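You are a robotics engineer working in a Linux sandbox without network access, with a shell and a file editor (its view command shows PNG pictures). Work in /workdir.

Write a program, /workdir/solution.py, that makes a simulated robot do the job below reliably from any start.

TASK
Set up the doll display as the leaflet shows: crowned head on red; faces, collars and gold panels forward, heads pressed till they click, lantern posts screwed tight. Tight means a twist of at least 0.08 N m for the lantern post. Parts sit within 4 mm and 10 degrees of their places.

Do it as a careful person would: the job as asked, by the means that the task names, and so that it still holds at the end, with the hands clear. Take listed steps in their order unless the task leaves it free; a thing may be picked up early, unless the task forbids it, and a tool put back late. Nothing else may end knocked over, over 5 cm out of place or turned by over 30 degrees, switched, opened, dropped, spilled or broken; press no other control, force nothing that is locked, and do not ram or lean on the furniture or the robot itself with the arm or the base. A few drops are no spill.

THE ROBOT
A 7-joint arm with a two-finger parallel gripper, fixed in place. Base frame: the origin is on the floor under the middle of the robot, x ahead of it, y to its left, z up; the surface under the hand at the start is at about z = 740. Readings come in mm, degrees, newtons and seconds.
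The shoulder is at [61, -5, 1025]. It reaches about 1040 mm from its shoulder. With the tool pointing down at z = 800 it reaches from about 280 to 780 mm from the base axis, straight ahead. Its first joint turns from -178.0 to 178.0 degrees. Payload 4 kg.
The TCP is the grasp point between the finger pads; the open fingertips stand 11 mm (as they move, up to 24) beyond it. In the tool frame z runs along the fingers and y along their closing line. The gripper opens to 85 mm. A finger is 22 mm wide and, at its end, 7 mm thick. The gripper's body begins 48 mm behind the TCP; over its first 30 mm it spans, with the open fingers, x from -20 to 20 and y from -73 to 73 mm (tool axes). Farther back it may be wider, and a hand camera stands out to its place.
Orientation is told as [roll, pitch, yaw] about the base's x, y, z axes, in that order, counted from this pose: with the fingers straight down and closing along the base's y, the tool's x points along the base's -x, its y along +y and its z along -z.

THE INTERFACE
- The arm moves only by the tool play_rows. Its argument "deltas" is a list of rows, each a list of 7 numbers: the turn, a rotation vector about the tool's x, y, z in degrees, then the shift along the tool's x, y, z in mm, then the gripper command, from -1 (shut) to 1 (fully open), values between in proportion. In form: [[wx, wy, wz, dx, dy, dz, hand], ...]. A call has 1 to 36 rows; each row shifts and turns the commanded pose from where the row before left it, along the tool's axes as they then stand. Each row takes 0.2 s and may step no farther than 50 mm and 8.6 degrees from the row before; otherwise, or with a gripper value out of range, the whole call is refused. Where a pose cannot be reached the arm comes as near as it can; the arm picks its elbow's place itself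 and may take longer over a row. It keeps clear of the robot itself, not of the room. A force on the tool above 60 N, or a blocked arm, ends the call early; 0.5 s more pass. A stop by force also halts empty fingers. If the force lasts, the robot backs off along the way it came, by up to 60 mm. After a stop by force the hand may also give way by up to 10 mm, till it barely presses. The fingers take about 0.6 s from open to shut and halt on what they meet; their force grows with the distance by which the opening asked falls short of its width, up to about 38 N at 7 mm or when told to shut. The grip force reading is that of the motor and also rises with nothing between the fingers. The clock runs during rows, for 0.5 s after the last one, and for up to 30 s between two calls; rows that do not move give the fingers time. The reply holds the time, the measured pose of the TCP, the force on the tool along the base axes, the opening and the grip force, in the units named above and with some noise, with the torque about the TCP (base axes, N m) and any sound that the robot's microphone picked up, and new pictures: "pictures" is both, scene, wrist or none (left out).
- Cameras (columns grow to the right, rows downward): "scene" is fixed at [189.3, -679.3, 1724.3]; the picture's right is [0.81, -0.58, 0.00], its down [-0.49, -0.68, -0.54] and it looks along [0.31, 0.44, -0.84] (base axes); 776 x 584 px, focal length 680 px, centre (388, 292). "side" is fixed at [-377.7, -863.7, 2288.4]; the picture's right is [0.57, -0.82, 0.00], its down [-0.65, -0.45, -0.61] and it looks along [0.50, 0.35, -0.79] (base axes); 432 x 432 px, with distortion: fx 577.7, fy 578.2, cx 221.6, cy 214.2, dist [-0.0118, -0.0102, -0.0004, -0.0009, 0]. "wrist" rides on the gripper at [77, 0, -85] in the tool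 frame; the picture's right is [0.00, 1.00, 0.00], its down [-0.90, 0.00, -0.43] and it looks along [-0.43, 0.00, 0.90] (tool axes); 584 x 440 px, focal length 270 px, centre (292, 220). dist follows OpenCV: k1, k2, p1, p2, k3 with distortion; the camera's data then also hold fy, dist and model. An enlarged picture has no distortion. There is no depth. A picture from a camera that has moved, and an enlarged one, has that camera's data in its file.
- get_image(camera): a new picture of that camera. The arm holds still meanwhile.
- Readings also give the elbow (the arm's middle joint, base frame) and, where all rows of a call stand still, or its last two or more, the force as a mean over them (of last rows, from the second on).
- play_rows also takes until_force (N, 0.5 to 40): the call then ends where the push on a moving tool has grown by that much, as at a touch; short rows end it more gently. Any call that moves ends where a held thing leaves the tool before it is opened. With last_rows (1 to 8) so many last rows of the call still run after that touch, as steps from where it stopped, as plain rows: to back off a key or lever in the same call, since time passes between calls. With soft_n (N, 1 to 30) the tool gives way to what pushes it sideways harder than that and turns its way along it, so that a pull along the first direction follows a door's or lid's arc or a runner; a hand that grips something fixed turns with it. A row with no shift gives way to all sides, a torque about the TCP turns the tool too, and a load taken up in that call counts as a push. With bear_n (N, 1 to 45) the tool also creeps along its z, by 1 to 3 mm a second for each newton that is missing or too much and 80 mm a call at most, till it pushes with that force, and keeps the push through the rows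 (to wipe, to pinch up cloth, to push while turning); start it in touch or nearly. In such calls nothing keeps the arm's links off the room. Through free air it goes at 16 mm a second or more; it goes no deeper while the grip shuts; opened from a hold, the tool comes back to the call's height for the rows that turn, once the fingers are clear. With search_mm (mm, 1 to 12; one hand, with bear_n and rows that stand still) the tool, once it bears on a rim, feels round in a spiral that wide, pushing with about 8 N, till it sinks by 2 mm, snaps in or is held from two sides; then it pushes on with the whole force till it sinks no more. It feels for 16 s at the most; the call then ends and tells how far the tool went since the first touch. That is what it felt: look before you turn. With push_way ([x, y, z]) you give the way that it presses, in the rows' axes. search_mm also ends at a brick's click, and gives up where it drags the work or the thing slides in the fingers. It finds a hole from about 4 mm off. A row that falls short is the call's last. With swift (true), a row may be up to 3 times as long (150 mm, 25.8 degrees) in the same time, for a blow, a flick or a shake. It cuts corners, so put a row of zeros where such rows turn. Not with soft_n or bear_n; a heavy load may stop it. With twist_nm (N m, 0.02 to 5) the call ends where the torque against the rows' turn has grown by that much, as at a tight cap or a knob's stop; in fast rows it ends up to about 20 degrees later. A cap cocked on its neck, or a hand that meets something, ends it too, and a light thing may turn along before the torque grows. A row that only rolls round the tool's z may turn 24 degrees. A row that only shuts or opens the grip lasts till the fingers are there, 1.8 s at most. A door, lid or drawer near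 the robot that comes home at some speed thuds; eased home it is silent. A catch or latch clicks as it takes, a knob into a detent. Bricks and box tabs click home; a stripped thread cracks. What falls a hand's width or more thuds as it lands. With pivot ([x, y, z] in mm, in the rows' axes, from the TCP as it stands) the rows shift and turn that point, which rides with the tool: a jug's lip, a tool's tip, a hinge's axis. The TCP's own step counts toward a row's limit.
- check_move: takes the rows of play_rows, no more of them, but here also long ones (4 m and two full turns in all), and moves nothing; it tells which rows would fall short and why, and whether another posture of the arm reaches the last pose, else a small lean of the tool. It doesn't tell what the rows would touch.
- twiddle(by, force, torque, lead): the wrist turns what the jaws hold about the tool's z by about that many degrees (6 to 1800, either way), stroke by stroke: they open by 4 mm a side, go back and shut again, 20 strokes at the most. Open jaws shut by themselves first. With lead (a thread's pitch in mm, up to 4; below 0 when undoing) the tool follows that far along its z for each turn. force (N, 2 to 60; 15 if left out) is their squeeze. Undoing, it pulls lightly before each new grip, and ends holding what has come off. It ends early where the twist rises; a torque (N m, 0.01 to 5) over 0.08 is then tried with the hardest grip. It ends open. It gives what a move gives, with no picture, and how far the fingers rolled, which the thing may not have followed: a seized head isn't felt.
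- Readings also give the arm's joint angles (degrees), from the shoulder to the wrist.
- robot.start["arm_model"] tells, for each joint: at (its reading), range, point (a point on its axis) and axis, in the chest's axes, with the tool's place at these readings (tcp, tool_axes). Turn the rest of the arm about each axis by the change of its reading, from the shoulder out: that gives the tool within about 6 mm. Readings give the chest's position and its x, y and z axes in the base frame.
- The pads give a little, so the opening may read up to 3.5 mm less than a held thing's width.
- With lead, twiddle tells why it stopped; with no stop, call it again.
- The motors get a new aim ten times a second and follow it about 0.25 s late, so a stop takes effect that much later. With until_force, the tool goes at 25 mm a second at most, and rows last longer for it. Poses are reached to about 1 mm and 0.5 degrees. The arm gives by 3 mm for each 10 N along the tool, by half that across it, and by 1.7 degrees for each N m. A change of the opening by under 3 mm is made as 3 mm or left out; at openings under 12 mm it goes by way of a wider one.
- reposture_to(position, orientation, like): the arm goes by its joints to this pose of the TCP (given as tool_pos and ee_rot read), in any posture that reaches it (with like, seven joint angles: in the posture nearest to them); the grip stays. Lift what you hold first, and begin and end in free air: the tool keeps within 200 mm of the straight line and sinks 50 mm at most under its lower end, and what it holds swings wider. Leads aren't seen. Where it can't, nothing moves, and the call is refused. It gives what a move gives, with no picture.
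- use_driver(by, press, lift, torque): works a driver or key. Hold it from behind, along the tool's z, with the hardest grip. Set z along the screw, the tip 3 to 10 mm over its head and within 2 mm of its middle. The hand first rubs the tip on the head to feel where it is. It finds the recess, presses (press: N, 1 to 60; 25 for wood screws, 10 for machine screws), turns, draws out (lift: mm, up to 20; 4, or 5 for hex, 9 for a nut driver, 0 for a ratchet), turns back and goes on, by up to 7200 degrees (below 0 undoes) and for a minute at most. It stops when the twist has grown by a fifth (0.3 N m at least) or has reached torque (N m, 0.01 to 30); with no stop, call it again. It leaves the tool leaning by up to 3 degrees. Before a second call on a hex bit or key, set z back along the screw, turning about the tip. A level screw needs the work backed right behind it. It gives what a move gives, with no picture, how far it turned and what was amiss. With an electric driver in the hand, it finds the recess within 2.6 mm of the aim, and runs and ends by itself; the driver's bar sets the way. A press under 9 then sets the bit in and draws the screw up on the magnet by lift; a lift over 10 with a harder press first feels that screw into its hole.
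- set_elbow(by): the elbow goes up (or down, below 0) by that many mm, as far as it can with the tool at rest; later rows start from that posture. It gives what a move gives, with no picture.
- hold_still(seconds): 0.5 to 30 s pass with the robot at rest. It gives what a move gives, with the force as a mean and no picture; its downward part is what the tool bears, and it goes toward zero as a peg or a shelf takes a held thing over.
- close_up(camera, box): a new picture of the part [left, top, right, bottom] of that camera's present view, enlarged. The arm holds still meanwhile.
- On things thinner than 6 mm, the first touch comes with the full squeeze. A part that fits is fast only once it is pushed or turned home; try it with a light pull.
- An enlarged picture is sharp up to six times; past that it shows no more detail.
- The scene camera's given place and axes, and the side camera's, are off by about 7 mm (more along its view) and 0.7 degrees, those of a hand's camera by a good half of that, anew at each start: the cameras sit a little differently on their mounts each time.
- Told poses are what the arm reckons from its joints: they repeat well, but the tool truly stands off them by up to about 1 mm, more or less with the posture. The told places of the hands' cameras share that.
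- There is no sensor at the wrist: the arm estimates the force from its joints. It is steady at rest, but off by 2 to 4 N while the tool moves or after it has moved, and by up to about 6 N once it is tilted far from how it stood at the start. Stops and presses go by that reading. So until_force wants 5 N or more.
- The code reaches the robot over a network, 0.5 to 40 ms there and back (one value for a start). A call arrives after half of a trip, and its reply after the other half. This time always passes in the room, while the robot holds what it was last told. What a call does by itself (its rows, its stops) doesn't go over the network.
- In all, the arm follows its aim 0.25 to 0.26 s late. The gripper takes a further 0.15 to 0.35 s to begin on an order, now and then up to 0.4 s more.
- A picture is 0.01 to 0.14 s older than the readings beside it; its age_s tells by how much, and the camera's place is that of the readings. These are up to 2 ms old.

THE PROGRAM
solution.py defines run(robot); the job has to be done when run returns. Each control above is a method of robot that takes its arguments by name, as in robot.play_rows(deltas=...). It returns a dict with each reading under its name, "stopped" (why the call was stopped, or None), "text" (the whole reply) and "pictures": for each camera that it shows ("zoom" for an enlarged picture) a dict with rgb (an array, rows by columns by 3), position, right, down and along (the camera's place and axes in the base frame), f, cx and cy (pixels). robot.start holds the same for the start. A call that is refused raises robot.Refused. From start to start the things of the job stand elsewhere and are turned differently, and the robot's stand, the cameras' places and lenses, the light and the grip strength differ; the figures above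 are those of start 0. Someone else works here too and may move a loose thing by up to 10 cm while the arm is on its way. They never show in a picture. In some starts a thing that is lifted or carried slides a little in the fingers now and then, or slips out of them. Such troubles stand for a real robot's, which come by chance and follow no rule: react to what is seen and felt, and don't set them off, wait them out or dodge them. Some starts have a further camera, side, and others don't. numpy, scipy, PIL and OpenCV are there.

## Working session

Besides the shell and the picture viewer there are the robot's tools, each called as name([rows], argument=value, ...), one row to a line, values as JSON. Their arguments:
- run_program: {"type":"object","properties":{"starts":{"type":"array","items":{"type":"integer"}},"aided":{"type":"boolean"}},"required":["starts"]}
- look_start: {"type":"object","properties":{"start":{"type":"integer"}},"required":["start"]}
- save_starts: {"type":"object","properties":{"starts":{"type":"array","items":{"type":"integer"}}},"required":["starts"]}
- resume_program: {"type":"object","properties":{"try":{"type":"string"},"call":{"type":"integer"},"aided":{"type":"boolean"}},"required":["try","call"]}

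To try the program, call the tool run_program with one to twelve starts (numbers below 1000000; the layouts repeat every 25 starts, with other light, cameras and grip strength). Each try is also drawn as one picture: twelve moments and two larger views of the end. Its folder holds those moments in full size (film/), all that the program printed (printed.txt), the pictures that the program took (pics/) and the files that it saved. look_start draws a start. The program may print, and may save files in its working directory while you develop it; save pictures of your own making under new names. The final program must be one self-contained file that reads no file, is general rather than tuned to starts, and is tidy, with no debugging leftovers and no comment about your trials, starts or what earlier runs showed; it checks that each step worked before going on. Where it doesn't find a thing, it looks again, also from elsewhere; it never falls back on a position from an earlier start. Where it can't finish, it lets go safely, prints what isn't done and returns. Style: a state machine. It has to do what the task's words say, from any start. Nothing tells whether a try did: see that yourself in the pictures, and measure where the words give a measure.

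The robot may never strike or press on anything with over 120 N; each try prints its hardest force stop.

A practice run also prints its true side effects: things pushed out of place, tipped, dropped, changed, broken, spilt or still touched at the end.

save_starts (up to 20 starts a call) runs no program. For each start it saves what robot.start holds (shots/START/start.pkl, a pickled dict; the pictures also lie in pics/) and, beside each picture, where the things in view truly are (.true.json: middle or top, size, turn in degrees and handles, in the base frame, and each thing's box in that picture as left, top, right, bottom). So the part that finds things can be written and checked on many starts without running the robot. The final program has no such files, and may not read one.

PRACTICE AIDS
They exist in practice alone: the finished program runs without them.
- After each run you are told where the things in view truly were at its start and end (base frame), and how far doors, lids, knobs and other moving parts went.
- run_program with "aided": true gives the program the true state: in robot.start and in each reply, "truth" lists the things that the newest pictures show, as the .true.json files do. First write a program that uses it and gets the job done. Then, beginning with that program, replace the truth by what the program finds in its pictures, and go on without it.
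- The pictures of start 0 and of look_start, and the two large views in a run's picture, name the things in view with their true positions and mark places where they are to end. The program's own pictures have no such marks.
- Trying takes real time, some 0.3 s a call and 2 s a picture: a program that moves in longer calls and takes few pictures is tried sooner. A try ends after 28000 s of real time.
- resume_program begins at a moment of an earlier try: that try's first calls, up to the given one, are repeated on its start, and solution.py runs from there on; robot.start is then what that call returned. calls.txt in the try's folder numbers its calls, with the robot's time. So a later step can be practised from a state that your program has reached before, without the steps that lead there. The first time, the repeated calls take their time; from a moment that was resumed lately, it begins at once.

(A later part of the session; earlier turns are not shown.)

```bash
cd /workdir; cat src/d_vision.py
```

```text
# ---------------------------------------------------------------------------- seeing
# A colour is told against the table's: log brightness, log red over green, log green over blue.

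COLOUR_AXES = np.array([[1 / 3, 1, 0], [1 / 3, -1, 1], [1 / 3, 0, -1]], np.float32)
COLOURS = {                                    # mean and spread
    "table": ((-0.05, 0.0, 0.01), (0.2, 0.035, 0.04)),
    "white": ((0.25, 0.06, 0.11), (0.22, 0.045, 0.055)),
    "black": ((-1.3, 0.03, 0.04), (0.42, 0.1, 0.08)),
    "wood": ((-0.1, 0.24, 0.36), (0.3, 0.09, 0.09)),
    "gold": ((-0.2, 0.22, 0.6), (0.45, 0.1, 0.22)),
    "gilt": ((-0.25, 0.2, 0.8), (0.3, 0.07, 0.13)),
    "felt": ((-0.74, 0.98, 0.0), (0.25, 0.17, 0.06)),
    "rush": ((-0.32, -0.03, 0.45), (0.22, 0.04, 0.08)),
    "red": ((-0.8, 1.1, 0.12), (0.45, 0.45, 0.15)),
    "blue": ((-0.7, -0.28, -0.45), (0.4, 0.17, 0.2)),
    "green": ((-0.7, -0.42, 0.5), (0.32, 0.2, 0.14)),
    "pink": ((0.0, 0.46, -0.05), (0.27, 0.13, 0.06)),
    "bark": ((-1.0, 0.22, 0.15), (0.35, 0.1, 0.1)),
}
MATERIALS = list(COLOURS)
FAIR = 0.3                                     # the least quality of a fit that confirms a thing
GOOD = 0.42                                    # the least with which a thing is newly found
SURE = 0.62                                    # the least with which no other pose needs to be tried
CELL = 4.0
RANDOM = np.random.default_rng(0)


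def likeness(colours, material):
    """From 0 to 1, how well colours (three planes) go with a material."""
    distance = sum(((plane - mean) / spread) ** 2 for plane, mean, spread in zip(colours, *COLOURS[material]))
    return 1 / (1 + (distance / 6) ** 2)


class View:
    """A picture of the hand camera, with the pose of the tool and the opening of the fingers."""

    def __init__(self, picture, tool, gap, mount):
        self.rgb = cv2.GaussianBlur(picture["rgb"].astype(np.float32), (0, 0), 0.7)
        self.focal, self.centre = picture["f"], np.array([picture["cx"], picture["cy"]]) - 0.5
        self.tool, self.grains = tool, {}
        self.set_mount(mount)
        boxes = hand_boxes(gap)[:4]
        boxes[0, 0, 1], boxes[2, 0, 2], boxes[3, 1, 2] = gap / 2 - 1.4, -50, -48
        self.fingers = [Box(high - low, "black", shift(*(low + high)[:2] / 2 * [1, side], low[2]))
                        for low, high in boxes for side in (-1, 1)]
        self.inside = np.pad(np.ones(np.subtract(self.rgb.shape[:2], 6), bool), 3).ravel()
        self.open = self.inside & ~self.covered([apply(tool @ box.pose, box.corners) for box in self.fingers])

    def set_mount(self, mount):
        self.pose = self.tool @ mount
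        self.local, self.eye = inverse(self.pose), self.pose[:3, 3]

    def project(self, points, local=None):
        seen = apply(self.local if local is None else local, points)
        return self.centre + self.focal * seen[..., :2] / np.maximum(seen[..., 2:], 1)

    def scale(self, point):
        """Pixels for each mm at a point."""
        return self.focal / np.linalg.norm(point - self.eye)

    def covered(self, clouds):
        """The pixels within the hulls of these clouds of points."""
        mask = np.zeros(self.rgb.shape[:2], np.uint8)
        for cloud in clouds:
            cv2.fillConvexPoly(mask, cv2.convexHull(self.project(cloud).clip(-9000, 9000).astype(np.int32)), 1)
        return mask.ravel() > 0

    def cells(self, points, poses=np.eye(4)):
        """The pixels, counted row by row, of points at one pose or at many; on the border if they are outside."""
        frames = (self.local @ poses)[..., :3, :].astype(np.float32)
        seen = frames.reshape(-1, 4) @ np.c_[points, np.ones(len(points))].T.astype(np.float32)
        x, y, z = np.moveaxis(seen.reshape(frames.shape[:-1] + (len(points),)), -2, 0)
        scale, (rows, columns) = np.float32(self.focal) / np.maximum(z, 1), self.rgb.shape[:2]
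        u, v = (self.centre + 0.5).astype(np.float32)
        return (y * scale + v).clip(0, rows - 1).astype(np.int32) * columns + (x * scale + u).clip(0, columns - 1).astype(np.int32)

    def shows(self, points, things):
        """Which points are in the picture and hidden neither by the fingers nor by these things."""
        shown = self.inside[self.cells(points)]
        for solids, pose in [(self.fingers, self.tool)] + [(thing.kind.shape.solids, thing.pose) for thing in things]:
            local = inverse(pose)
            shown[shown] = ~hidden(solids, apply(local, points[shown]), apply(local, self.eye))
        return shown

    def table_tone(self, things=()):
        """The colour of the table in this picture, if enough of it shows."""
        x, y = np.mgrid[-900:900:7.0, -900:900:7.0].reshape(2, -1)
        near = (np.hypot(x, y) > 250) & (np.hypot(x, y) < 900)
        cells = self.cells(np.c_[x + SHOULDER[0], y, 0 * x + TABLE_Z][near])
        bare = self.open & ~self.covered([apply(thing.pose, thing.kind.shape.hull) for thing in things])
        tones = self.rgb.reshape(-1, 3)[cells[bare[cells]]]
        grey = (np.ptp(np.log(tones + 8), axis=1) < 0.35) & (tones.mean(axis=1) > 50)
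        return np.median(tones[grey], axis=0) if grey.sum() > max(40, 0.15 * len(tones)) else None

    def set_tone(self, tone):
        """Given the table's colour, rates each pixel, in per cent, as each material."""
        self.tone = tone
        self.colours = np.log((self.rgb / tone.astype(np.float32) + 0.06) / 1.06) @ COLOUR_AXES
        planes = self.colours.reshape(-1, 3).T.copy()
        self.ratings = np.array([100 * likeness(planes, material) for material in MATERIALS]).astype(np.int8)
        self.ratings[1:] -= self.ratings[0] // 2

    def grain(self, blur):
        """For each pixel, the direction across the edges near it (as a doubled angle) and how clear it is."""
        blur = 2.0 ** round(np.log2(np.clip(blur, 1, 16)))
        if blur not in self.grains:
            levels = cv2.GaussianBlur(self.colours * np.float32([1, 0.7, 0.7]), (0, 0), 0.5 * blur)
            dy, dx = (blur * np.gradient(levels, axis=k) for k in (0, 1))
            xx, yy, xy = (cv2.GaussianBlur(np.einsum("ijk,ijk->ij", a, b), (0, 0), 0.7 * blur).ravel()
                          for a, b in ((dx, dx), (dy, dy), (dx, dy)))
            self.grains[blur] = self.inside * (xx - yy + 2j * xy) / (xx + yy + 0.06 ** 2)
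        return self.grains[blur]

    def normals(self, points, tangents):
        along = unit(self.project(points + 0.1 * tangents) - self.project(points))
        return np.c_[-along[:, 1], along[:, 0]]

    def find_edges(self, points, tangents, reach):
        """Looks across the edges of a model for those of the picture, up to so many pixels away.
        Gives which were found, their pixels and their normals."""
        pixels, normals = self.project(points), self.normals(points, tangents)
        offsets = np.arange(-np.ceil(reach) - 1.5, np.ceil(reach) + 1.6, 0.5)
        profiles = 0
        for side in (-1.5, 0, 1.5):
            grid = (pixels + side * normals[:, ::-1] * [1, -1])[:, None] + offsets[:, None] * normals[:, None]
            profiles += cv2.remap(self.rgb, *np.moveaxis(grid, -1, 0).astype(np.float32), cv2.INTER_CUBIC) / 3
        slopes = np.linalg.norm(profiles[:, 2:] - profiles[:, :-2], axis=-1)
        left, middle, right, offsets = slopes[:, :-2], slopes[:, 1:-1], slopes[:, 2:], offsets[2:-2]
        merit = (middle >= left) * (middle > right) * (middle > 4) * middle * np.exp(-(offsets / reach) ** 2)
        best = np.arange(len(points)), merit.argmax(axis=1)
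        curvature = np.minimum(left - 2 * middle + right, -1e-6)[best]
        offset = offsets[best[1]] + 0.25 * (left - right)[best] / curvature
        return (merit[best] > 0) & (abs(offset) < reach), pixels + offset[:, None] * normals, normals


class Patches:
    """Spots of known colour on a thing and on what it holds, in its frame."""

    def __init__(self, thing, riders, count, view=None, others=()):
        """There are about so many of them. Given a view, only those that show in it are kept."""
        spacing = 2.0 ** np.clip(np.round(np.log2(2.2 * thing.kind.shape.radius / np.sqrt(count))), 0, 4)
        rows, materials = [], []
        for member, place in [(thing, np.eye(4))] + [(rider, rider.place) for rider in riders]:
            points, normals, areas, names = member.kind.shape.surface(spacing)
            rows.append(np.c_[apply(place, points), normals @ place[:3, :3].T, areas])
            materials += list(names)
        rows, keep = np.vstack(rows), np.array(materials) != "any"
        keep &= RANDOM.random(len(rows)) < count / len(rows)
        if view is not None:
            points = apply(thing.pose, rows[:, :3])
            facing = np.sum(rows[:, 3:6] @ thing.pose[:3, :3].T * unit(view.eye - points), axis=1)
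            keep &= facing > 0.2
            total = rows[keep, 6] @ facing[keep]
            keep[keep] = view.shows(points[keep], [thing, *riders, *others])
            self.share = rows[keep, 6] @ facing[keep] / (total + 1e-6)
        self.points, self.normals, self.areas = (rows[keep, k].astype(np.float32) for k in (np.s_[:3], np.s_[3:6], 6))
        self.materials = np.array([MATERIALS.index(name) for name in np.array(materials)[keep]], int)
        self.sighted, self.plain = view is not None, thing.kind.plain

    def agreement(self, poses, view):
        """For each pose, the sum of how well the colours agree, and the sum of the weights."""
        eyes = np.einsum("nji,nj->ni", poses[:, :3, :3], view.eye - poses[:, :3, 3]).astype(np.float32)
        facing = (eyes @ self.normals.T - np.sum(self.points * self.normals, axis=1)) / np.linalg.norm(eyes, axis=1)[:, None]
        cells = view.cells(self.points, poses)
        weights = np.maximum(facing - 0.15, 0) * (view.inside if self.sighted else view.open)[cells]
        return np.array([weights * view.ratings[self.materials, cells] @ self.areas / 100 / self.plain, weights @ self.areas])


class Sight:
    """What a view should show of a thing near its present pose."""

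    def __init__(self, thing, view, things):
        others = [other for other in things if other is not thing and may_hide(other, thing, view.eye)]
        riders = riders_of(thing, things) if thing.kind is RACK else []
        self.view, self.patches = view, Patches(thing, riders, 1500, view, others)
        lines = []
        for member in [thing] + riders:
            points, tangents = member.kind.shape.edges(apply(inverse(member.pose), view.eye))
            shown = view.shows(apply(member.pose, points), [other for other in [thing] + others if other is not member])
            place = inverse(thing.pose) @ member.pose
            lines.append((apply(place, points[shown]), tangents[shown] @ place[:3, :3].T))
        self.points, self.tangents = (np.vstack(column) for column in zip(*lines))
        self.scale, self.turned = view.scale(thing.centre), self.tangents @ thing.pose[:3, :3].T
        self.across = (view.normals(apply(thing.pose, self.points), self.turned) @ [1, -1j]) ** 2
        self.extent = len(np.unique(view.project(apply(thing.pose, self.points)) // (2.5 * self.scale), axis=0))
        self.weight = self.patches.agreement(thing.pose[None], view)[1] + 1e-6

    def merit(self, poses, blur):
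        """For each pose, how well the colours and how well the edges (blurred by so many mm) agree.
        A pose in which less of the thing shows gains nothing by that."""
        agreed, weight = self.patches.agreement(poses, self.view)
        step = len(self.points) // 250 + 1
        edges = np.real(self.view.grain(blur * self.scale)[self.view.cells(self.points[::step], poses)] * self.across[::step])
        return np.array([(agreed + 0.4 * (self.weight - weight)) / self.weight, edges.mean(axis=1)])

    def match(self, pose, reach):
        """The model's points that have an edge in the picture, with its pixels and normals."""
        found, pixels, normals = self.view.find_edges(apply(pose, self.points), self.turned, reach)
        return self.points[found], pixels[found], normals[found]

    def snugness(self, pose):
        """How much of the model's edges lies right on edges of the picture."""
        points, pixels, normals = self.match(pose, max(2.0, 0.4 * self.scale))
        misses = np.sum((pixels - self.view.project(apply(pose, points))) * normals, axis=1) / max(0.5, 0.12 * self.scale)
        return np.sum(1 / (1 + misses ** 2)) / len(self.points) * np.sqrt(self.extent)


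def riders_of(thing, things):
    return [other for other in things if other.holder is thing]


def may_hide(other, thing, eye):
    a, b = other.centre - eye, thing.centre - eye
    widths = [np.degrees(np.arcsin(min(1, t.kind.shape.radius / np.linalg.norm(ray)))) for t, ray in ((other, a), (thing, b))]
    return angle_between(a, b) < sum(widths) or max(widths) == 90


def by_sight(thing, views):
    """The views, with those first that show a thing whole and large."""
    def worth(view):
        return np.mean(view.open[view.cells(thing.kind.shape.hull, thing.pose)]) ** 2 * view.scale(thing.centre)

    return sorted(views, key=worth, reverse=True)


def sights(thing, views, things, most):
    seen = [Sight(thing, view, things) for view in by_sight(thing, views)[:most + 1]]
    seen = [sight for sight in seen if sight.patches.share > (0.02 if thing.kind is PLINTH else 0.15) and len(sight.points) > 12]
    return sorted(seen, key=lambda sight: -sight.patches.share * sight.scale)[:most]


def fit(thing, views, things, spread, frame=None, most=3):
    """Moves a thing to where its model agrees best with the views, and tells how well, from 0 to 1.
    spread tells how far off it may be along and about the axes of the frame."""
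    frame = free_frame(thing) if frame is None else frame
    spread, rest = np.array(spread) + 1e-4, inverse(frame) @ thing.pose
    radius = thing.kind.shape.radius

    def at(steps):
        return frame @ motion(steps) @ rest

    step, scatter, extents = np.zeros(6), np.diag(spread ** 2), []
    for stage in range(3):
        seen = sights(thing, views, things, most)
        if not seen:
            return 0.0
        extents.append(np.mean([sight.extent for sight in seen]))
        weights = np.array([sight.patches.share for sight in seen])
        weights /= weights.sum()
        blur = max(0.3, 0.4 * max(*spread[:3], np.radians(max(spread[3:])) * radius / 2) / 4 ** stage)
        for _ in range(5 * (stage < 2)):
            steps = step + RANDOM.normal(size=(90, 6)) @ np.linalg.cholesky(scatter).T
            merit = sum(w * sight.merit(at(steps), blur).sum(axis=0) for w, sight in zip(weights, seen))
            best = steps[np.argsort(0.01 * np.sum((steps / spread) ** 2, axis=1) - merit)[:12]]
            step, scatter = best.mean(axis=0), 0.3 * scatter + 0.9 * np.cov(best.T)
        thing.pose = at(step)
    for reach in (1.0, 0.7, 0.5, 0.4):
        information, pull = np.diag(spread ** -2), -step / spread ** 2
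        poses = at(step + np.vstack([np.zeros(6), 0.01 * np.eye(6)]))
< truncated lines 262-315 >
...es, heights = np.reshape(np.meshgrid(np.arange(-90, 91), (16.2, 16.5, 16.8, 19)), (2, -1))
    points = apply(head.pose, around(np.sqrt(14.7 ** 2 - (heights - 15.8) ** 2), angles, heights))
    facing = np.sum(unit(points - apply(head.pose, (0, 0, 15.8))) * unit(view.eye - points), axis=1)
    weights = np.maximum(facing - 0.3, 0) * view.shows(points, [thing for thing in things if thing is not head])
    levels = view.rgb.mean(axis=2).ravel()[view.cells(points)]
    if weights.any():
        dark, light = np.percentile(levels[weights > 0], (5, 95))
        turns = np.array(sorted(np.arange(-15, 15.1, 0.5), key=abs))
        aside = np.abs(angles - turns[:, None])
        skin = np.minimum(62 - aside, np.where(heights < 18, np.abs(aside - 24) - 9, np.inf)).clip(-1, 1)
        if light > 2 * dark:
            head.pose = head.pose @ turn("z", turns[np.argmax(skin @ (weights * (levels - (dark + light) / 2)))])


def pinpoint(part, view, things):
    """Fits a part that rests near its present pose, but may be turned anyhow about its own axis."""
    end_on = part.kind in HEADS and angle_between(view.eye - part.centre, part.pose[:3, 2]) < 45
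    for _ in range(2 if part.kind.period == 360 and part.kind is not PANEL else 0):
        if not end_on:
            spin(part, [view], things)
        fit(part, [view], things, leeway(part, 1.5, 5))
    return fit(part, [view], things, leeway(part, 1, 3))


def is_crowned(head, view, things):
    """Whether a head wears the crown; None if its top does not show."""
    patches, gold = Patches(Thing(CROWNED_HEAD, head.pose), [], 6000, view, things), MATERIALS.index("gold")
    ratings = view.ratings[gold, view.cells(patches.points[patches.materials == gold], head.pose)]
    return ratings.mean() > 33 if len(ratings) > 15 else None


def is_gone(thing, view, things):
    """Whether a view shows that a thing is no longer in its place."""
    return any(sight.patches.share > 0.4 and sight.scale > 0.55 and sight.merit(thing.pose[None], 2.0).sum() < 0.35
               for sight in sights(thing, [view], things, 1))


def free_frame(thing):
    """An upright frame at the point about which a thing turns; its x runs along the axis of one that lies."""
    pivot = apply(thing.pose, (0, 0, thing.kind.grips[-1].height)) if thing.kind.grips else thing.centre
    return shift(*pivot) @ turn("z", heading(thing.pose[:3, 2 if 30 < lean(thing.pose) < 150 else 0]))


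def leeway(thing, shift_by, turn_by):
    """The spread for fitting a thing that rests on something."""
    if thing.askew:
        return (shift_by,) * 3 + (turn_by,) * 3
    if 30 < lean(thing.pose) < 150:
        rolls = thing.kind.period == 360 and thing.kind is not PANEL
        return shift_by, shift_by, 0.5, 2 * turn_by * rolls, 1.0 + 0.5 * turn_by * rolls, turn_by
    return shift_by, shift_by, 0, 0, 0, turn_by * (thing.kind.period > 0)


def ground(points, things):
    """The height of the flat top that lies under each point."""
    heights = np.full(np.shape(points)[:-1], TABLE_Z)
    for thing in things:
        if thing.kind in (PLINTH, BLOCK):
            above = (np.abs(apply(inverse(thing.pose), points)[..., :2]) < thing.kind.shape.bounds[1, :2]).all(axis=-1)
            heights = np.where(above, thing.pose[2, 3] + (20 if thing.kind is BLOCK else 0), heights)
    return heights


def recognise(thing, views, things, rests, reach):
    """Fits a thing that is near its present place and turned anyhow: in one of these ways of resting, or askew if there is none."""
    kind, middle, thing.askew = thing.kind, apply(thing.pose, thing.kind.patch), not rests
    patches, best_views = Patches(thing, riders_of(thing, things), 300), by_sight(thing, views)[:3]
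    frames, freedom = np.array(rests or [np.eye(4)]) @ shift(*kind.patch), np.array([1, 1, 0, 0, 0, 1]) | thing.askew
    middle[2] = middle[2] if thing.askew else ground(middle, [other for other in things if other is not thing])
    frames[:, :3, 3] = middle + frames[:, :3, 3] * UP * (1 - freedom[2])
    stages = [(3000, reach, 360)] + [(3000, reach / 2, 35), (3000, reach / 3, 25)] * thing.askew
    for count, *spread in stages + [(1500, reach / 4, 16), (1500, reach / 8, 8)]:
        frames = nudged(np.resize(frames, (count, 4, 4)), RANDOM.normal(size=(count, 6)) * np.repeat(spread, 3) * freedom)
        agreed, weight = sum(patches.agreement(frames @ shift(*-kind.patch), view) for view in best_views)
        merit = agreed / (weight + 0.1 * weight.max() + 1e-6)
        frames, merit = (column[np.argsort(-merit)[:150]] for column in (frames, merit))
    tried, results = [], [(0.0, thing.pose)]
    for pose in frames[merit > max(0.25, 0.85 * merit[0])] @ shift(*-kind.patch):
        if len(tried) < 4 and all(mismatch(kind, pose, other)[1] > 40 for other in tried):
            thing.pose = pose
            tried.append(pose)
            results.append((fit(thing, views, things, leeway(thing, 2 + kind.shape.radius / 16, 10)), thing.pose))
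    quality, thing.pose = max(results, key=lambda result: result[0])
    if kind in REVERSIBLE and lean(thing.pose) > 95:
        thing.pose = thing.pose @ shift(0, 0, 2 * kind.shape.centre[2]) @ FLIP
    return quality


def floor_plan(height):
    """A grid of points over all that the arm reaches."""
    x, y = np.mgrid[-200:1100:CELL, -1000:1000:CELL]
    return np.stack([x, y, 0 * x + TABLE_Z + height], axis=-1)


def table_outline(views):
    """The corners of the table's top, as far as the views show it; the things on it may part it into several bare pieces."""
    grid, sums = floor_plan(0), 0
    for view in views:
        cells = view.cells(grid.reshape(-1, 3)).reshape(grid.shape[:2])
        sums += view.open[cells] * (view.ratings[0, cells] - 50.0)
    labels, _ = ndimage.label(ndimage.binary_opening(sums > 25, iterations=4))
    large = np.bincount(labels[labels > 0], minlength=1) > (120 / CELL) ** 2
    return cv2.convexHull(grid[large[labels], :2].astype(np.float32))


def table_top(table):
    """Which points of the floor plan lie within the table's outline."""
    grid = floor_plan(0)
    return cv2.fillConvexPoly(np.zeros(grid.shape[:2]), ((table[:, 0] - grid[0, 0, :2]) / CELL)[:, ::-1].astype(np.int32), 1) > 0


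def inset(table, point):
    """How far a point lies within the table's outline."""
    return cv2.pointPolygonTest(table, (float(point[0]), float(point[1])), True)


def explained(view, things):
    """For each pixel, from 0 to 1, how surely it shows the table or one of these things."""
    clouds = [apply(thing.pose, thing.kind.shape.hull) for thing in things if thing.kind is not PLINTH]
    known = view.ratings[0] / 100
    for pose in [thing.pose for thing in things if thing.kind is PLINTH]:
        felt = view.covered([apply(pose, rectangle(302, 162, np.eye(4))[0])])
        known = np.where(felt, view.ratings[MATERIALS.index("felt")] / 70, known + view.covered([apply(pose, PLINTH.shape.hull)]))
        clouds += [apply(pose, solid.surface(8.0)[0][:, :3]) for solid in PLINTH.shape.solids[1:]]
    return np.clip(known + view.covered(clouds), 0, 1)


def spots(kind, views, things, table):
    """Places where a patch of a kind's colour stands apart and is none of the known things, the best first."""
    grid = floor_plan(0)
    grid[..., 2] = ground(grid, things) + apply(kind.rests[0], kind.patch)[2] + 5
    sums = np.zeros((3, grid.size // 3))
    for view in views:
        cells = view.cells(grid.reshape(-1, 3))
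        shown = view.open[cells]
        cells = cells[shown]
        known = explained(view, things)[cells]
        patch = np.maximum(view.ratings[MATERIALS.index(kind.colour), cells] / 100, 0) * (1 - known)
        sums[:, shown] += [patch, known, np.ones(len(known))]
    patch, known = (sums[:2] / np.maximum(sums[2], 1)).reshape(2, *grid.shape[:2])
    patch, known = patch * table_top(table), np.maximum(known, ~table_top(table))
    span = int(min(kind.shape.radius + 20, 130) / CELL)
    response = ndimage.gaussian_filter(patch, kind.patch_radius / CELL / 2) * (0.05 + ndimage.uniform_filter(known, 2 * span) ** 2)
    peaks = (response == ndimage.maximum_filter(response, span)) & (response > 0.01)
    return grid[peaks][np.argsort(-response[peaks])]


def against_known(view, things, table):
    """A copy of a view in which each pixel is rated by how much better a material explains it than what is known to be there.
    It also holds how far away that is."""
    top = floor_plan(0)[table_top(table)]
    clouds = [(top, np.zeros(len(top)), CELL * view.scale(view.eye * [1, 1, 0] + TABLE_Z * UP))]
    for thing in things:
        points, _, _, names = thing.kind.shape.surface(2.0)
        materials = [MATERIALS.index(name) if name != "any" else len(MATERIALS) for name in names]
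        clouds.append((apply(thing.pose, points), materials, 2 * min(view.scale(thing.centre), 8)))
    nearest = np.full(len(view.open), 100 * 5000 + len(MATERIALS) + 1, np.float32)
    for points, materials, spacing in clouds:
        layer = np.full_like(nearest, np.inf)
        np.minimum.at(layer, view.cells(points), 100 * np.linalg.norm(points - view.eye, axis=1).round() + materials)
        size = 1 + 2 * int(np.ceil(spacing / 2))
        layer = cv2.erode(np.where(view.inside, layer, np.inf).reshape(view.rgb.shape[:2]), np.ones((size, size)))
        nearest = np.minimum(nearest, layer.ravel())
    other = copy.copy(view)
    other.depths, materials = np.divmod(nearest.astype(int), 100)
    expected = np.vstack([view.ratings, [[50], [100]] * view.open])[materials, np.arange(len(materials))]
    other.ratings = np.maximum(view.ratings - np.maximum(expected, 0), -50).astype(np.int8)
    return other


def odd_spots(kind, views, table):
    """Places at any height where views, rated against what is known, agree in showing a kind's colours; the best first."""
    grid = np.array([floor_plan(height) for height in np.arange(2, 90, CELL)])
    top, sums = np.broadcast_to(table_top(table), grid.shape[:-1]), 0
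    materials = [MATERIALS.index(name) for name in set(kind.shape.surface(4.0)[3]) - {"any"}]
    for view in views:
        cells = view.cells(grid[top])
        shown = view.open[cells] & (np.linalg.norm(grid[top] - view.eye, axis=1) < view.depths[cells])
        sums += np.array([shown * view.ratings[materials].max(axis=0)[cells] / 100, shown])
    response = np.zeros(top.shape)
    response[top] = np.maximum(sums[0], 0) / (sums[1] + 1)
    response = ndimage.gaussian_filter(response, min(kind.patch_radius / 2, 7) / CELL, mode="constant")
    peaks = (response == ndimage.maximum_filter(response, int(2 * kind.shape.radius / CELL))) & (response > 0.05)
    return grid[peaks][np.argsort(-response[peaks])]


def overlap(thing, things):
    """The share of a thing's surface that lies within other things."""
    points = apply(thing.pose, thing.kind.shape.surface(4.0)[0][::3])
    points = (points + thing.centre) / 2
    return np.mean(np.any([solid.contains(apply(inverse(other.pose), points))
                           for other in things for solid in other.kind.shape.solids] + [points[:, 2] < TABLE_Z], axis=0))


def discover(lost, views, things, table, usual=True, least=GOOD):
    """Looks for those of the things whose places are unknown, and places the ones that it finds.
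    Unless they are sought as they usually lie, parts may lie anyhow."""
    options, known = [], present(things)
    odd_views = [against_known(view, known, table) for view in views if not usual and lost[0].kind.grips]
    for kind, thing in {thing.kind: thing for thing in lost}.items():
        count = sum(other.kind is kind for other in lost)
        places = list(spots(kind, views, known, table)[:count + 4])
        odd = list(odd_spots(kind, odd_views, table)[:count + 2]) if odd_views else []
        places += [spot for spot in odd if all(np.linalg.norm((spot - place)[:2]) > 12 for place in places)]
        trials = [(spot, rests, odds) for spot in places for rests, odds in zip(kind.rest_groups, (1,) if usual else (1, 0.9))]
        for spot, rests, odds in trials + [(spot, (), 0.9) for spot in odd]:
            thing.place = shift(*spot - kind.patch)
            quality = recognise(thing, odd_views or views, present(things), rests, 5 + kind.patch_radius / 3)
            options.append((odds * quality, Thing(kind, thing.place, askew=thing.askew)))
            thing.place = None
    for quality, found in sorted(options, key=lambda option: -option[0]):
        thing = next((thing for thing in lost if thing.kind is found.kind and not thing.known), None)
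        if thing and quality > least and overlap(found, present(things)) < 0.2:
            thing.place, thing.askew = found.place, found.askew


def present(things):
    return [thing for thing in things if thing.known]


def calibrate(plinth, views, least):
    """The camera's true mount on the hand and the plinth's pose, from at least so many views of the plinth."""
    matches = []
    for view in views:
        seen = Thing(PLINTH, plinth.pose)
        if fit(seen, [view], [], (5, 5, 5, 0.4, 0.4, 1)) > FAIR:
            sight = Sight(seen, view, [])
            if sight.patches.share > 0.35:
                matches.append((view, *sight.match(seen.pose, 1.5)))
    if len(matches) < least:
        raise Trouble("the plinth did not show well enough to calibrate the camera")

    def model(x):
        return CAMERA @ motion(x[:6]), nudged(plinth.pose, [*x[6:8], 0, 0, 0, x[8]])

    def misses(x):
        mount, pose = model(x)
        rows = [np.sum((pixels - view.project(points, inverse(view.tool @ mount) @ pose)) * normals, axis=1)
                for view, points, pixels, normals in matches]
        return np.concatenate(rows + [x / [1, 1, 1, 0.1, 0.1, 0.1, 9, 9, 9]])

    x = least_squares(misses, np.zeros(9), loss="soft_l1").x
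    return model(x)


class Camera:
    """The camera on the hand."""

    def __init__(self, arm):
        self.arm, self.mount, self.tone = arm, CAMERA, np.full(3, 128.0)

    def wide(self, things):
        view = View(self.arm.picture(), self.arm.pose, self.arm.gap, self.mount)
        tone = view.table_tone(things)
        self.tone = self.tone if tone is None else tone
        view.set_tone(self.tone)
        return view

    def zoom(self, wide, thing, margin=8):
        """An enlarged view of a thing, from where the wide one was taken."""
        pixels, size = wide.project(apply(thing.pose, thing.kind.shape.hull)), np.array(wide.rgb.shape[1::-1])
        extent = size * np.clip(np.max((np.ptp(pixels, axis=0) + 2 * margin * wide.scale(thing.centre)) / size), 1 / 6, 1)
        corner = np.clip((pixels.min(axis=0) + pixels.max(axis=0) - extent) / 2, 0, size - extent)
        left, top, right, bottom = box = np.r_[corner, corner + extent].astype(int).tolist()
        view = View(self.arm.picture(box), self.arm.pose, self.arm.gap, self.mount)
        view.set_tone(wide.tone * view.rgb.mean() / wide.rgb[top:bottom, left:right].mean())
        return view
```

```bash
cd /workdir; sed -n 260,318p src/d_vision.py; cat src/e_plan.py
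```

```text
        information, pull = np.diag(spread ** -2), -step / spread ** 2
        poses = at(step + np.vstack([np.zeros(6), 0.01 * np.eye(6)]))
        for sight in seen:
            span = reach * max(3.5, 1.5 * sight.scale)
            points, pixels, normals = sight.match(poses[0], span)
            misses = np.array([np.sum((pixels - sight.view.project(apply(pose, points))) * normals, axis=1) for pose in poses])
            slopes = (misses[0] - misses[1:]) / 0.01
            trust = 1 / (1 + (3 * misses[0] / span) ** 2) ** 2 / span ** 2
            information += slopes * trust @ slopes.T
            pull += slopes * trust @ misses[0]
        step = step + np.linalg.solve(information, pull)
    thing.pose = at(step)
    merit = sum(w * sight.merit(thing.pose[None], 0.4)[:, 0] for w, sight in zip(weights, seen))
    return np.sqrt(np.prod(np.maximum(merit, 0)) * min(1, extents[-1] / extents[0]))


def best_fit(thing, views, things, spreads, frame=None):
    """Fits a thing with each of these spreads, and keeps the first result unless a later one is clearly better."""
    start, quality, pose = thing.pose, 0.0, thing.pose
    for spread in spreads:
        thing.pose = start
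        trial = fit(thing, views, things, spread, frame)
        if trial > 1.08 * quality:
            quality, pose = trial, thing.pose
    thing.pose = pose
    return quality


def fit_held(part, view, things, grip):
    """Fits a part that is in the fingers, where it may have slid or swung."""
    def frame():
        return shift(*apply(part.pose, (0, 0, grip.height)) - view.tool[:3, 3]) @ view.tool

    start, pivot, results = part.pose, frame(), [(0.0, 0.0, part.pose)]
    for sunk, swung in ((0, 0), (0, 12), (0, -12), (5, 0), (10, 0), (5, 25), (5, -25), (16, 0)):
        part.pose = raised(pivot @ turn("y", swung) @ inverse(pivot) @ start, -sunk)
        if sunk or swung:
            fit(part, [view], things, (3, 0.7, 3, 2, 7, 2), frame())
        quality = fit(part, [view], things, (1.5, 0.7, 1.5, 2, 3, 2), frame())
        for sight in sights(part, [view], things, 1):
            results.append((sight.snugness(part.pose) * quality * (1 if sunk or swung else 1.25), quality, part.pose))
    _, quality, part.pose = max(results, key=lambda result: result[0])
    return quality


def spin(thing, views, things, step=5):
    """Turns a thing about its own axis to where its colours agree best."""
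    poses = np.array([thing.pose @ turn("z", angle) for angle in range(0, 360, step)])
    patches = Patches(thing, riders_of(thing, things), 6000)
    agreed, weight = sum(patches.agreement(poses, view) for view in views)
    thing.pose = poses[np.argmax(agreed / (weight + 1e-6))]


def read_face(head, view, things):
    """Turns a head about its own axis, by a little, to where its eyes and hairline agree best with a view."""
    angles, heights = np.reshape(np.meshgrid(np.arange(-90, 91), (16.2, 16.5, 16.8, 19)), (2, -1))
    points = apply(head.pose, around(np.sqrt(14.7 ** 2 - (heights - 15.8) ** 2), angles, heights))
    facing = np.sum(unit(points - apply(head.pose, (0, 0, 15.8))) * unit(view.eye - points), axis=1)
    weights = np.maximum(facing - 0.3, 0) * view.shows(points, [thing for thing in things if thing is not head])


# ---------------------------------------------------------------------------- planning

NEAR = 1.5          # the least room between the fingers and anything else, at a part
FREE = 14.0         # the least room on the way
AMPLE = 35.0        # the room beyond which more makes no difference
CRUISE = 80.0       # the height above the table at which the fingers clear any loose part
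APPROACH = 55.0     # the height from which a part is approached, and to which the hand withdraws
SLACK = 11.0        # how far the fingers open between two strokes of screwing
HOVER = 16.0        # how far above its holder a part is looked at
SWAY = np.array([10, 10, 7, 4, 5, 1.4])        # about how many mm the hand moves for a degree of each joint


class Obstacles:
    """The table and the surfaces of things."""

    def __init__(self, things):
        clouds = [apply(thing.pose, thing.kind.shape.surface(4.0)[0]) for thing in things]
        points = np.vstack([np.empty((0, 3))] + clouds).astype(np.float32)
        self.points = points[np.argsort(points[:, 2])]
        self.x, self.y, self.z = self.points.T.copy()

    def room(self, pose, boxes):
        """The distance between boxes at a pose and the nearest obstacle, up to AMPLE."""
        low, high = extent(pose, boxes) + [[-AMPLE], [AMPLE]]
        level = slice(np.searchsorted(self.z, np.float32(low[2])), None)
        x, y = self.x[level], self.y[level]
        x, y, z = apply(inverse(pose), self.points[level][(x > low[0]) & (x < high[0]) & (y > low[1]) & (y < high[1])]).T
        y, room = np.abs(y), AMPLE + min(0, low[2] - TABLE_Z)
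        for (x0, y0, z0), (x1, y1, z1) in boxes if len(x) else ():
            across = y - y1 if y0 <= 0 else np.maximum(y0 - y, y - y1)
            distance = np.maximum(np.maximum(np.maximum(x0 - x, x - x1), np.maximum(z0 - z, z - z1)), across)
            room = distance.min(initial=room)
        return room

    def arm_room(self, pose, gap):
        """The room for the hand and, if it is low, for the forearm."""
        room = self.room(pose, hand_boxes(gap))
        return room if lean(pose) > 145 or room < 0 else min(room, self.room(forearm_pose(posture(pose)), FOREARM_BOX))

    def room_above(self, pose, gap, least):
        """The least room for the hand as it rises from a pose."""
        boxes, room = hand_boxes(gap), np.inf
        for rise in np.linspace(0, APPROACH, 6):
            room = min(room, self.room(raised(pose, rise), boxes))
            if room < least:
                break
        return room


def extent(pose, boxes):
    """The low and the high corner of the space that boxes at a pose take up."""
    spans = boxes.copy()
    spans[:, 0, 1] = -boxes[:, 1, 1]
    middle, half = apply(pose, spans.mean(axis=1)), (spans[:, 1] - spans[:, 0]) / 2 @ np.abs(pose[:3, :3].T)
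    return np.array([(middle - half).min(axis=0), (middle + half).max(axis=0)])


class Roadmap:
    """Finds free ways for the hand, with these fingers' gap and this load: a part with its pose in the tool's frame."""

    def __init__(self, obstacles, gap, load=None):
        self.obstacles, self.gap, self.load = obstacles, gap, load
        self.postures, self.rooms, self.places, self.legs = [], [], [], {}

    def room(self, pose):
        room = self.obstacles.arm_room(pose, self.gap)
        return min(room, self.obstacles.room(pose @ self.load.pose, self.load.kind.shape.bounds[None])) if self.load else room

    def add(self, pose, least):
        """Makes a pose a stop of the map, if it is in reach and has so much room."""
        room = self.room(pose)
        if least is not None and (room < least or np.isinf(strain(pose))):
            return False
        self.postures.append(posture(pose))
        self.rooms.append(room)
        self.places.append([*pose[:2, 3], extent(pose, hand_boxes(self.gap))[0, 2] - TABLE_Z])
        return True

    def leg(self, first, second):
        """The poses from one stop to another, a row apart and closer where there is little room, with the least room.
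        The room may fall short of FREE only near a stop where it does."""
        a, b = self.postures[first], self.postures[second]
        coarse = [tool_pose(q) for q in np.linspace(a, b, 5)]
        steps = np.array([difference(p, q) for p, q in zip(coarse, coarse[1:])])
        length = 4.2 * np.linalg.norm(steps.reshape(-1, 2, 3) * [[1], [5.7]], axis=-1).max() + 1e-6
        poses, gone, rooms = [], 0.0, [self.rooms[first]]
        while gone < length:
            stride = np.clip(4 + 1.2 * rooms[-1], 8, 46)
            gone += (length - gone) / np.ceil((length - gone) / stride) + 1e-9
            poses.append(tool_pose(a + (b - a) * gone / length))
            rooms.append(self.room(poses[-1]))
            if rooms[-1] < min(FREE, self.rooms[first] - 1 + gone / 15, self.rooms[second] - 1 + (length - gone) / 15):
                return None, 0
        return poses, min(rooms)

    def shortest(self, first, last):
        """The best way through the stops, whose legs are checked only as they come up. Low and tight legs count longer."""
        places = np.array(self.places)
        aside, lowness = cdist(places[:, :2], places[:, :2]), np.maximum(CRUISE - places[:, 2], 0) / 20
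        lengths = cdist(self.postures * SWAY, self.postures * SWAY) + 5 + np.maximum(aside - 15, 0) * np.add.outer(lowness, lowness)

        def charge(pair):
            poses, room = self.legs[pair]
            lengths[pair] = lengths[pair] + (aside[pair] + 1) * max(FREE - room, 0) if poses else np.inf

        for pair in self.legs:
            charge(pair)
        for _ in range(150):
            before, stops = dijkstra(lengths, indices=first, return_predecessors=True)[1], [last]
            if before[last] < 0:
                break
            while stops[0] != first:
                stops.insert(0, before[stops[0]])
            fresh = [pair for pair in zip(stops, stops[1:]) if pair not in self.legs]
            if not fresh:
                return [pose for pair in zip(stops, stops[1:]) for pose in self.legs[pair][0]]
            for pair in fresh:
                self.legs[pair] = self.leg(*pair)
                charge(pair)
        return None

    def route(self, start, end):
        """Tries with stops straight above both ends and with the arm drawn in; then adds stops at random."""
        for pose in (start, end):
            self.add(pose, None)
        for pose, room in zip((start, end), self.rooms):
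            for height in (15, 35, 60, 90, 130, 180):
                if not self.add(raised(pose, height), min(room - 1, NEAR)):
                    break
            q = self.postures[-1] if height > 15 else posture(pose)
            for share in (0.15, 0.4, 1.0):
                self.add(tool_pose(q + share * (np.array([q[0], 10, 80, 0, 90, q[5]]) - q)), FREE)
        for _ in range(12):
            if path := self.shortest(0, 1):
                return path
            for _ in range(30):
                near = RANDOM.integers(len(self.postures)) if RANDOM.random() < 0.6 else RANDOM.integers(2)
                pose = tool_pose(self.postures[near] + RANDOM.normal(size=6) / SWAY * RANDOM.choice([15, 40, 100]))
                if lean(pose) > 105:
                    self.add(pose, min(FREE, self.rooms[near] + 2))
        raise Trouble("there is no free way")


def viewpoints(target, distance, spin=0.0, tilts=(10, 20, 30, 40, 0), rolls=(0,)):
    """Poses within reach from which the camera sees a point, above the fingers."""
    for tilt, roll in itertools.product(tilts, rolls):
        tool = turn("z", heading(target - SHOULDER)) @ turn("x", roll) @ tool_at((0, 0, 0), 180, tilt) @ turn("z", spin)
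        tool = shift(*target - apply(tool @ CAMERA, distance * unit(np.array([0, -0.3, 1.0])))) @ tool
        if np.isfinite(strain(tool)) and lean(tool) > 115:
            yield tool


def three_sides(target, distance):
    """Three choices of viewpoints that see a point from well apart."""
    return [viewpoints(target, distance, rolls=rolls) for rolls in ((28, 18), (0,), (-28, -18))]


def front_views(thing, distance, spins):
    """Viewpoints of a thing. Those come first that look down on it at a slant and from its front; a panel's back will do too."""
    poses = np.array([pose for spin in spins for pose in viewpoints(thing.centre, distance, spin, range(-20, 56, 8), range(-50, 51, 10))])
    rays = (inverse(thing.pose) @ poses @ CAMERA)[:, :3, 3] - thing.kind.shape.centre
    aside = np.abs(bearing(rays[:, 0], rays[:, 1]))
    cost = np.abs(angle_between(rays, UP) - 42) + 0.25 * aside + 40 * np.sin(np.radians(aside)) * (thing.kind is PANEL)
    return poses[np.argsort(cost + 2 * strain(poses) + np.abs(posture(poses)[:, 5]) / 30)]


def survey_poses(offset=0.0):
    """An outer and an inner sweep, which show all of the table that the arm reaches."""
    bearings, poses = np.arange(-70, 81, 30) + offset, []
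    for radius, distance, tilt, sweep in ((730, 440, 25, bearings), (450, 420, 10, bearings[::-1])):
        for angle in sweep:
            poses += viewpoints(apply(shift(*SHOULDER[:2]) @ turn("z", angle), (radius, 0, TABLE_Z)), distance, tilts=[tilt])
    return poses


@dataclass
class Transfer:
    grip: Grip
    grasp: np.ndarray  # the tool's pose in the part's frame
    goal: np.ndarray
    gaps: tuple        # the fingers' openings before the part is taken and after it is set down
    cost: float


def grasps(kind, pose):
    """The ways to grasp a part at this pose: their grips, the tool's poses in the part's frame, and their costs."""
    up, grips, tools, costs = pose[2, :3], [], [], []
    level = heading(up) if np.hypot(up[0], up[1]) > 0.1 else 0.0
    for grip in kind.grips:
        pitches = [pitch for pitch in np.arange(-135, 136, 7.5) if grip.pitches[0] <= abs(pitch) <= grip.pitches[1]]
        yaw, pitch, cant = np.reshape(np.meshgrid(grip.yaws or level + np.arange(0, 360, 7.5), pitches, grip.cants), (3, -1))
        grips += [grip] * len(yaw)
        tools.append(grip.tool(yaw, pitch, cant))
        costs.append(grip.cost + np.abs(cant) / 15)
    return np.array(grips), np.vstack(tools), np.concatenate(costs)


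def awkwardness(tools):
    """What speaks against working at these poses of the tool, and rising from them."""
    tilt, roll = 180 - lean(tools), np.abs(tools[..., 2, 1])
    cost = np.maximum(strain(tools), strain(raised(tools, APPROACH))) + tilt / 50 + (tilt / 40) ** 2 + 4 * roll
    return np.where((tilt < 66) & (roll < 0.55), cost, np.inf)


def stance(thing, tool, width, obstacles, least):
    """The best opening of the fingers round a part, and the room that they have then."""
    options, room = [(-np.inf, 0.0)], obstacles.arm_room(tool, width)
    if room >= least:
        own = Obstacles([thing])
        for gap in sorted({min(width + slack, FULL_GAP) for slack in (7, 13, 22)}):
            within = own.room_above(tool, gap, least)
            if within >= least:
                options.append((min(room, within, obstacles.room_above(tool, gap, least) + 0.01 * within), gap))
    return max(options)[::-1]


def transfers(thing, goals, others, held=None, least=NEAR, variant=0):
    """The ways to take a part and set it at one of these poses in one grasp, the best first.
    held is the grip of a part that is in the hand already. Each variant above 0 favours another heading of the hand."""
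    kind, obstacles, goals, stances, found = thing.kind, Obstacles(others), np.array(goals), {}, []
    if held:
        grips, tools, costs = np.array([held]), inverse(thing.place)[None], np.zeros(1)
    else:
        grips, tools, costs = grasps(kind, thing.pose)
        favoured = 1.5 * (variant > 0) * turn("z", 137 * variant)[:3, 0]
        costs = costs + awkwardness(thing.pose @ tools) - (thing.pose @ tools)[:, :3, 0] @ favoured
        grips, tools, costs = (column[np.isfinite(costs)] for column in (grips, tools, costs))
    costs = costs[:, None] + awkwardness(goals @ tools[:, None])

    def stance_at(pose, grasp, width):
        key = width, (pose @ grasp + 0.001).round(1).tobytes()
        if key not in stances:
            stances[key] = stance(Thing(kind, pose), pose @ grasp, width, obstacles, least)
        return stances[key]

    blocked = np.zeros(len(grips), bool)
    for k, n in zip(*np.unravel_index(np.argsort(costs, axis=None)[:np.isfinite(costs).sum()], costs.shape)):
        while found and found[-1].cost < costs[k, n] + 0.5:
            yield found.pop()
        grip, usable = grips[k], False
        for rank, depth in enumerate(() if blocked[k] else grip.depths[:1 if held else None]):
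            grasp = tools[k] @ shift(0, 0, depth - grip.depths[0])
            before = (0, AMPLE) if held else stance_at(thing.pose, grasp, grip.width)
            usable |= before[1] >= least
            if before[1] >= least and (after := stance_at(goals[n], grasp, grip.width))[1] >= least:
                cost = costs[k, n] + 0.3 * rank + sum(2 / max(room, 0.5) - 0.18 for _, room in (before, after))
                found.append(Transfer(grip, grasp, goals[n], (before[0] or after[0], after[0]), cost))
                found.sort(key=lambda transfer: -transfer.cost)
        blocked[k] = not usable
    yield from reversed(found)


def pinches(thing):
    """The middles and the spans of pairs of spots on a part that face away from each other."""
    points, normals, _, _ = thing.kind.shape.surface(2.0 if thing.kind.shape.radius < 40 else 4.0)
    first, second = np.nonzero(normals @ normals.T < -0.98)
    facing = np.sum(unit(points[first] - points[second]) * normals[first], axis=1) > 0.995
    ends = apply(thing.pose, points[[first[facing], second[facing]]])
    middles, spans = ends.mean(axis=0), ends[0] - ends[1]
    _, distinct = np.unique(np.c_[(middles - thing.centre) / 7, 6 * unit(spans)].round(), axis=0, return_index=True)
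    distinct = distinct[(np.abs(unit(spans[distinct])[:, 2]) < 0.75) & (np.linalg.norm(spans[distinct], axis=1) < FULL_GAP - 2)]
    return [(middles[k], spans[k]) for k in RANDOM.permutation(distinct)[:250]]


def plucking(thing, others):
    """A way just to take a part out of a corner."""
    pitches, depths = np.reshape(np.meshgrid(np.arange(-60, 61, 12), (9, 5, 2.5)), (2, -1))
    obstacles, own, options, found = Obstacles(others), Obstacles([thing]), [], []
    for middle, span in pinches(thing):
        width, level = np.linalg.norm(span), turn("z", heading(span) - 90) @ turn("x", 90 - angle_between(span, UP))
        tools = shift(*middle) @ level @ turn("y", pitches) @ FLIP @ motion(np.outer(depths - fingertip(width), np.eye(6)[2]))
        costs = np.maximum(strain(tools), strain(raised(tools, APPROACH))) + (180 - lean(tools)) / 30 + 6 / depths
        options += zip(costs + np.linalg.norm(middle - thing.centre) / 12 + 15 / width, itertools.repeat(width), depths, tools)
    for cost, width, depth, tool in sorted(options, key=lambda option: option[0]):
        if len(found) < 12 and np.isfinite(cost) and own.room(tool, hand_boxes(width + 3)) > 0:
            gap, room = stance(thing, tool, width, obstacles, 0.1)
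            if room > 0:
                grasp = inverse(thing.pose) @ tool
                grip = Grip(apply(grasp, (0, 0, fingertip(width) - depth))[2], width, (depth,))
                found.append(Transfer(grip, grasp, None, (gap, gap), cost + 2 / max(room, 0.5)))
    if not found:
        raise Trouble("there is no room to grasp it")
    return min(found, key=lambda transfer: transfer.cost)


def free_spots(near, things, table):
    """Two places on the table with room around them, in easy reach and not far from a point."""
    grid = floor_plan(0)[::5, ::5].reshape(-1, 3)
    grid = grid[[inset(table, point) > 70 for point in grid]]
    clearance = KDTree(Obstacles(things).points[:, :2]).query(grid[:, :2])[0]
    worth = np.minimum(clearance, 110) - 0.25 * abs(np.linalg.norm((grid - SHOULDER)[:, :2], axis=1) - 520) \
        - 0.02 * np.linalg.norm(grid - near, axis=1)
    first = grid[worth.argmax()]
    return first, grid[(worth - 1000 * (np.linalg.norm(grid - first, axis=1) < 150)).argmax()]


def plan_strokes(post, others):
    """The pitch of the tool and its yaws, from first to last, for the strokes that screw a post down."""
    grip, obstacles, options = POST.grips[0], Obstacles(others), []
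    boxes, yaws = hand_boxes(grip.width + SLACK), np.arange(720, 0, -7.5)
    for pitch in (0, 10, 20, 30, 37, -10, -20, -30, -37):
        tools = [post.pose @ grip.tool(yaw, pitch) for yaw in yaws[:48]]
        free = [np.isfinite(strain(tool)) and obstacles.room(tool, boxes) > 5 for tool in tools] * 2
        for first in range(48):
            if free[first] and np.isfinite(strain(raised(tools[first], APPROACH))):
                count = min((free[first:] + [False]).index(False), 37)
                options.append((count * (1 if pitch else 2.5) - 0.1 * abs(pitch), pitch, yaws[first:first + count]))
    _, pitch, yaws = max(options, key=lambda option: option[0], default=(0, 0, ()))
    if len(yaws) < 5:
        raise Trouble("there is no room to turn the post")
    return pitch, yaws
```

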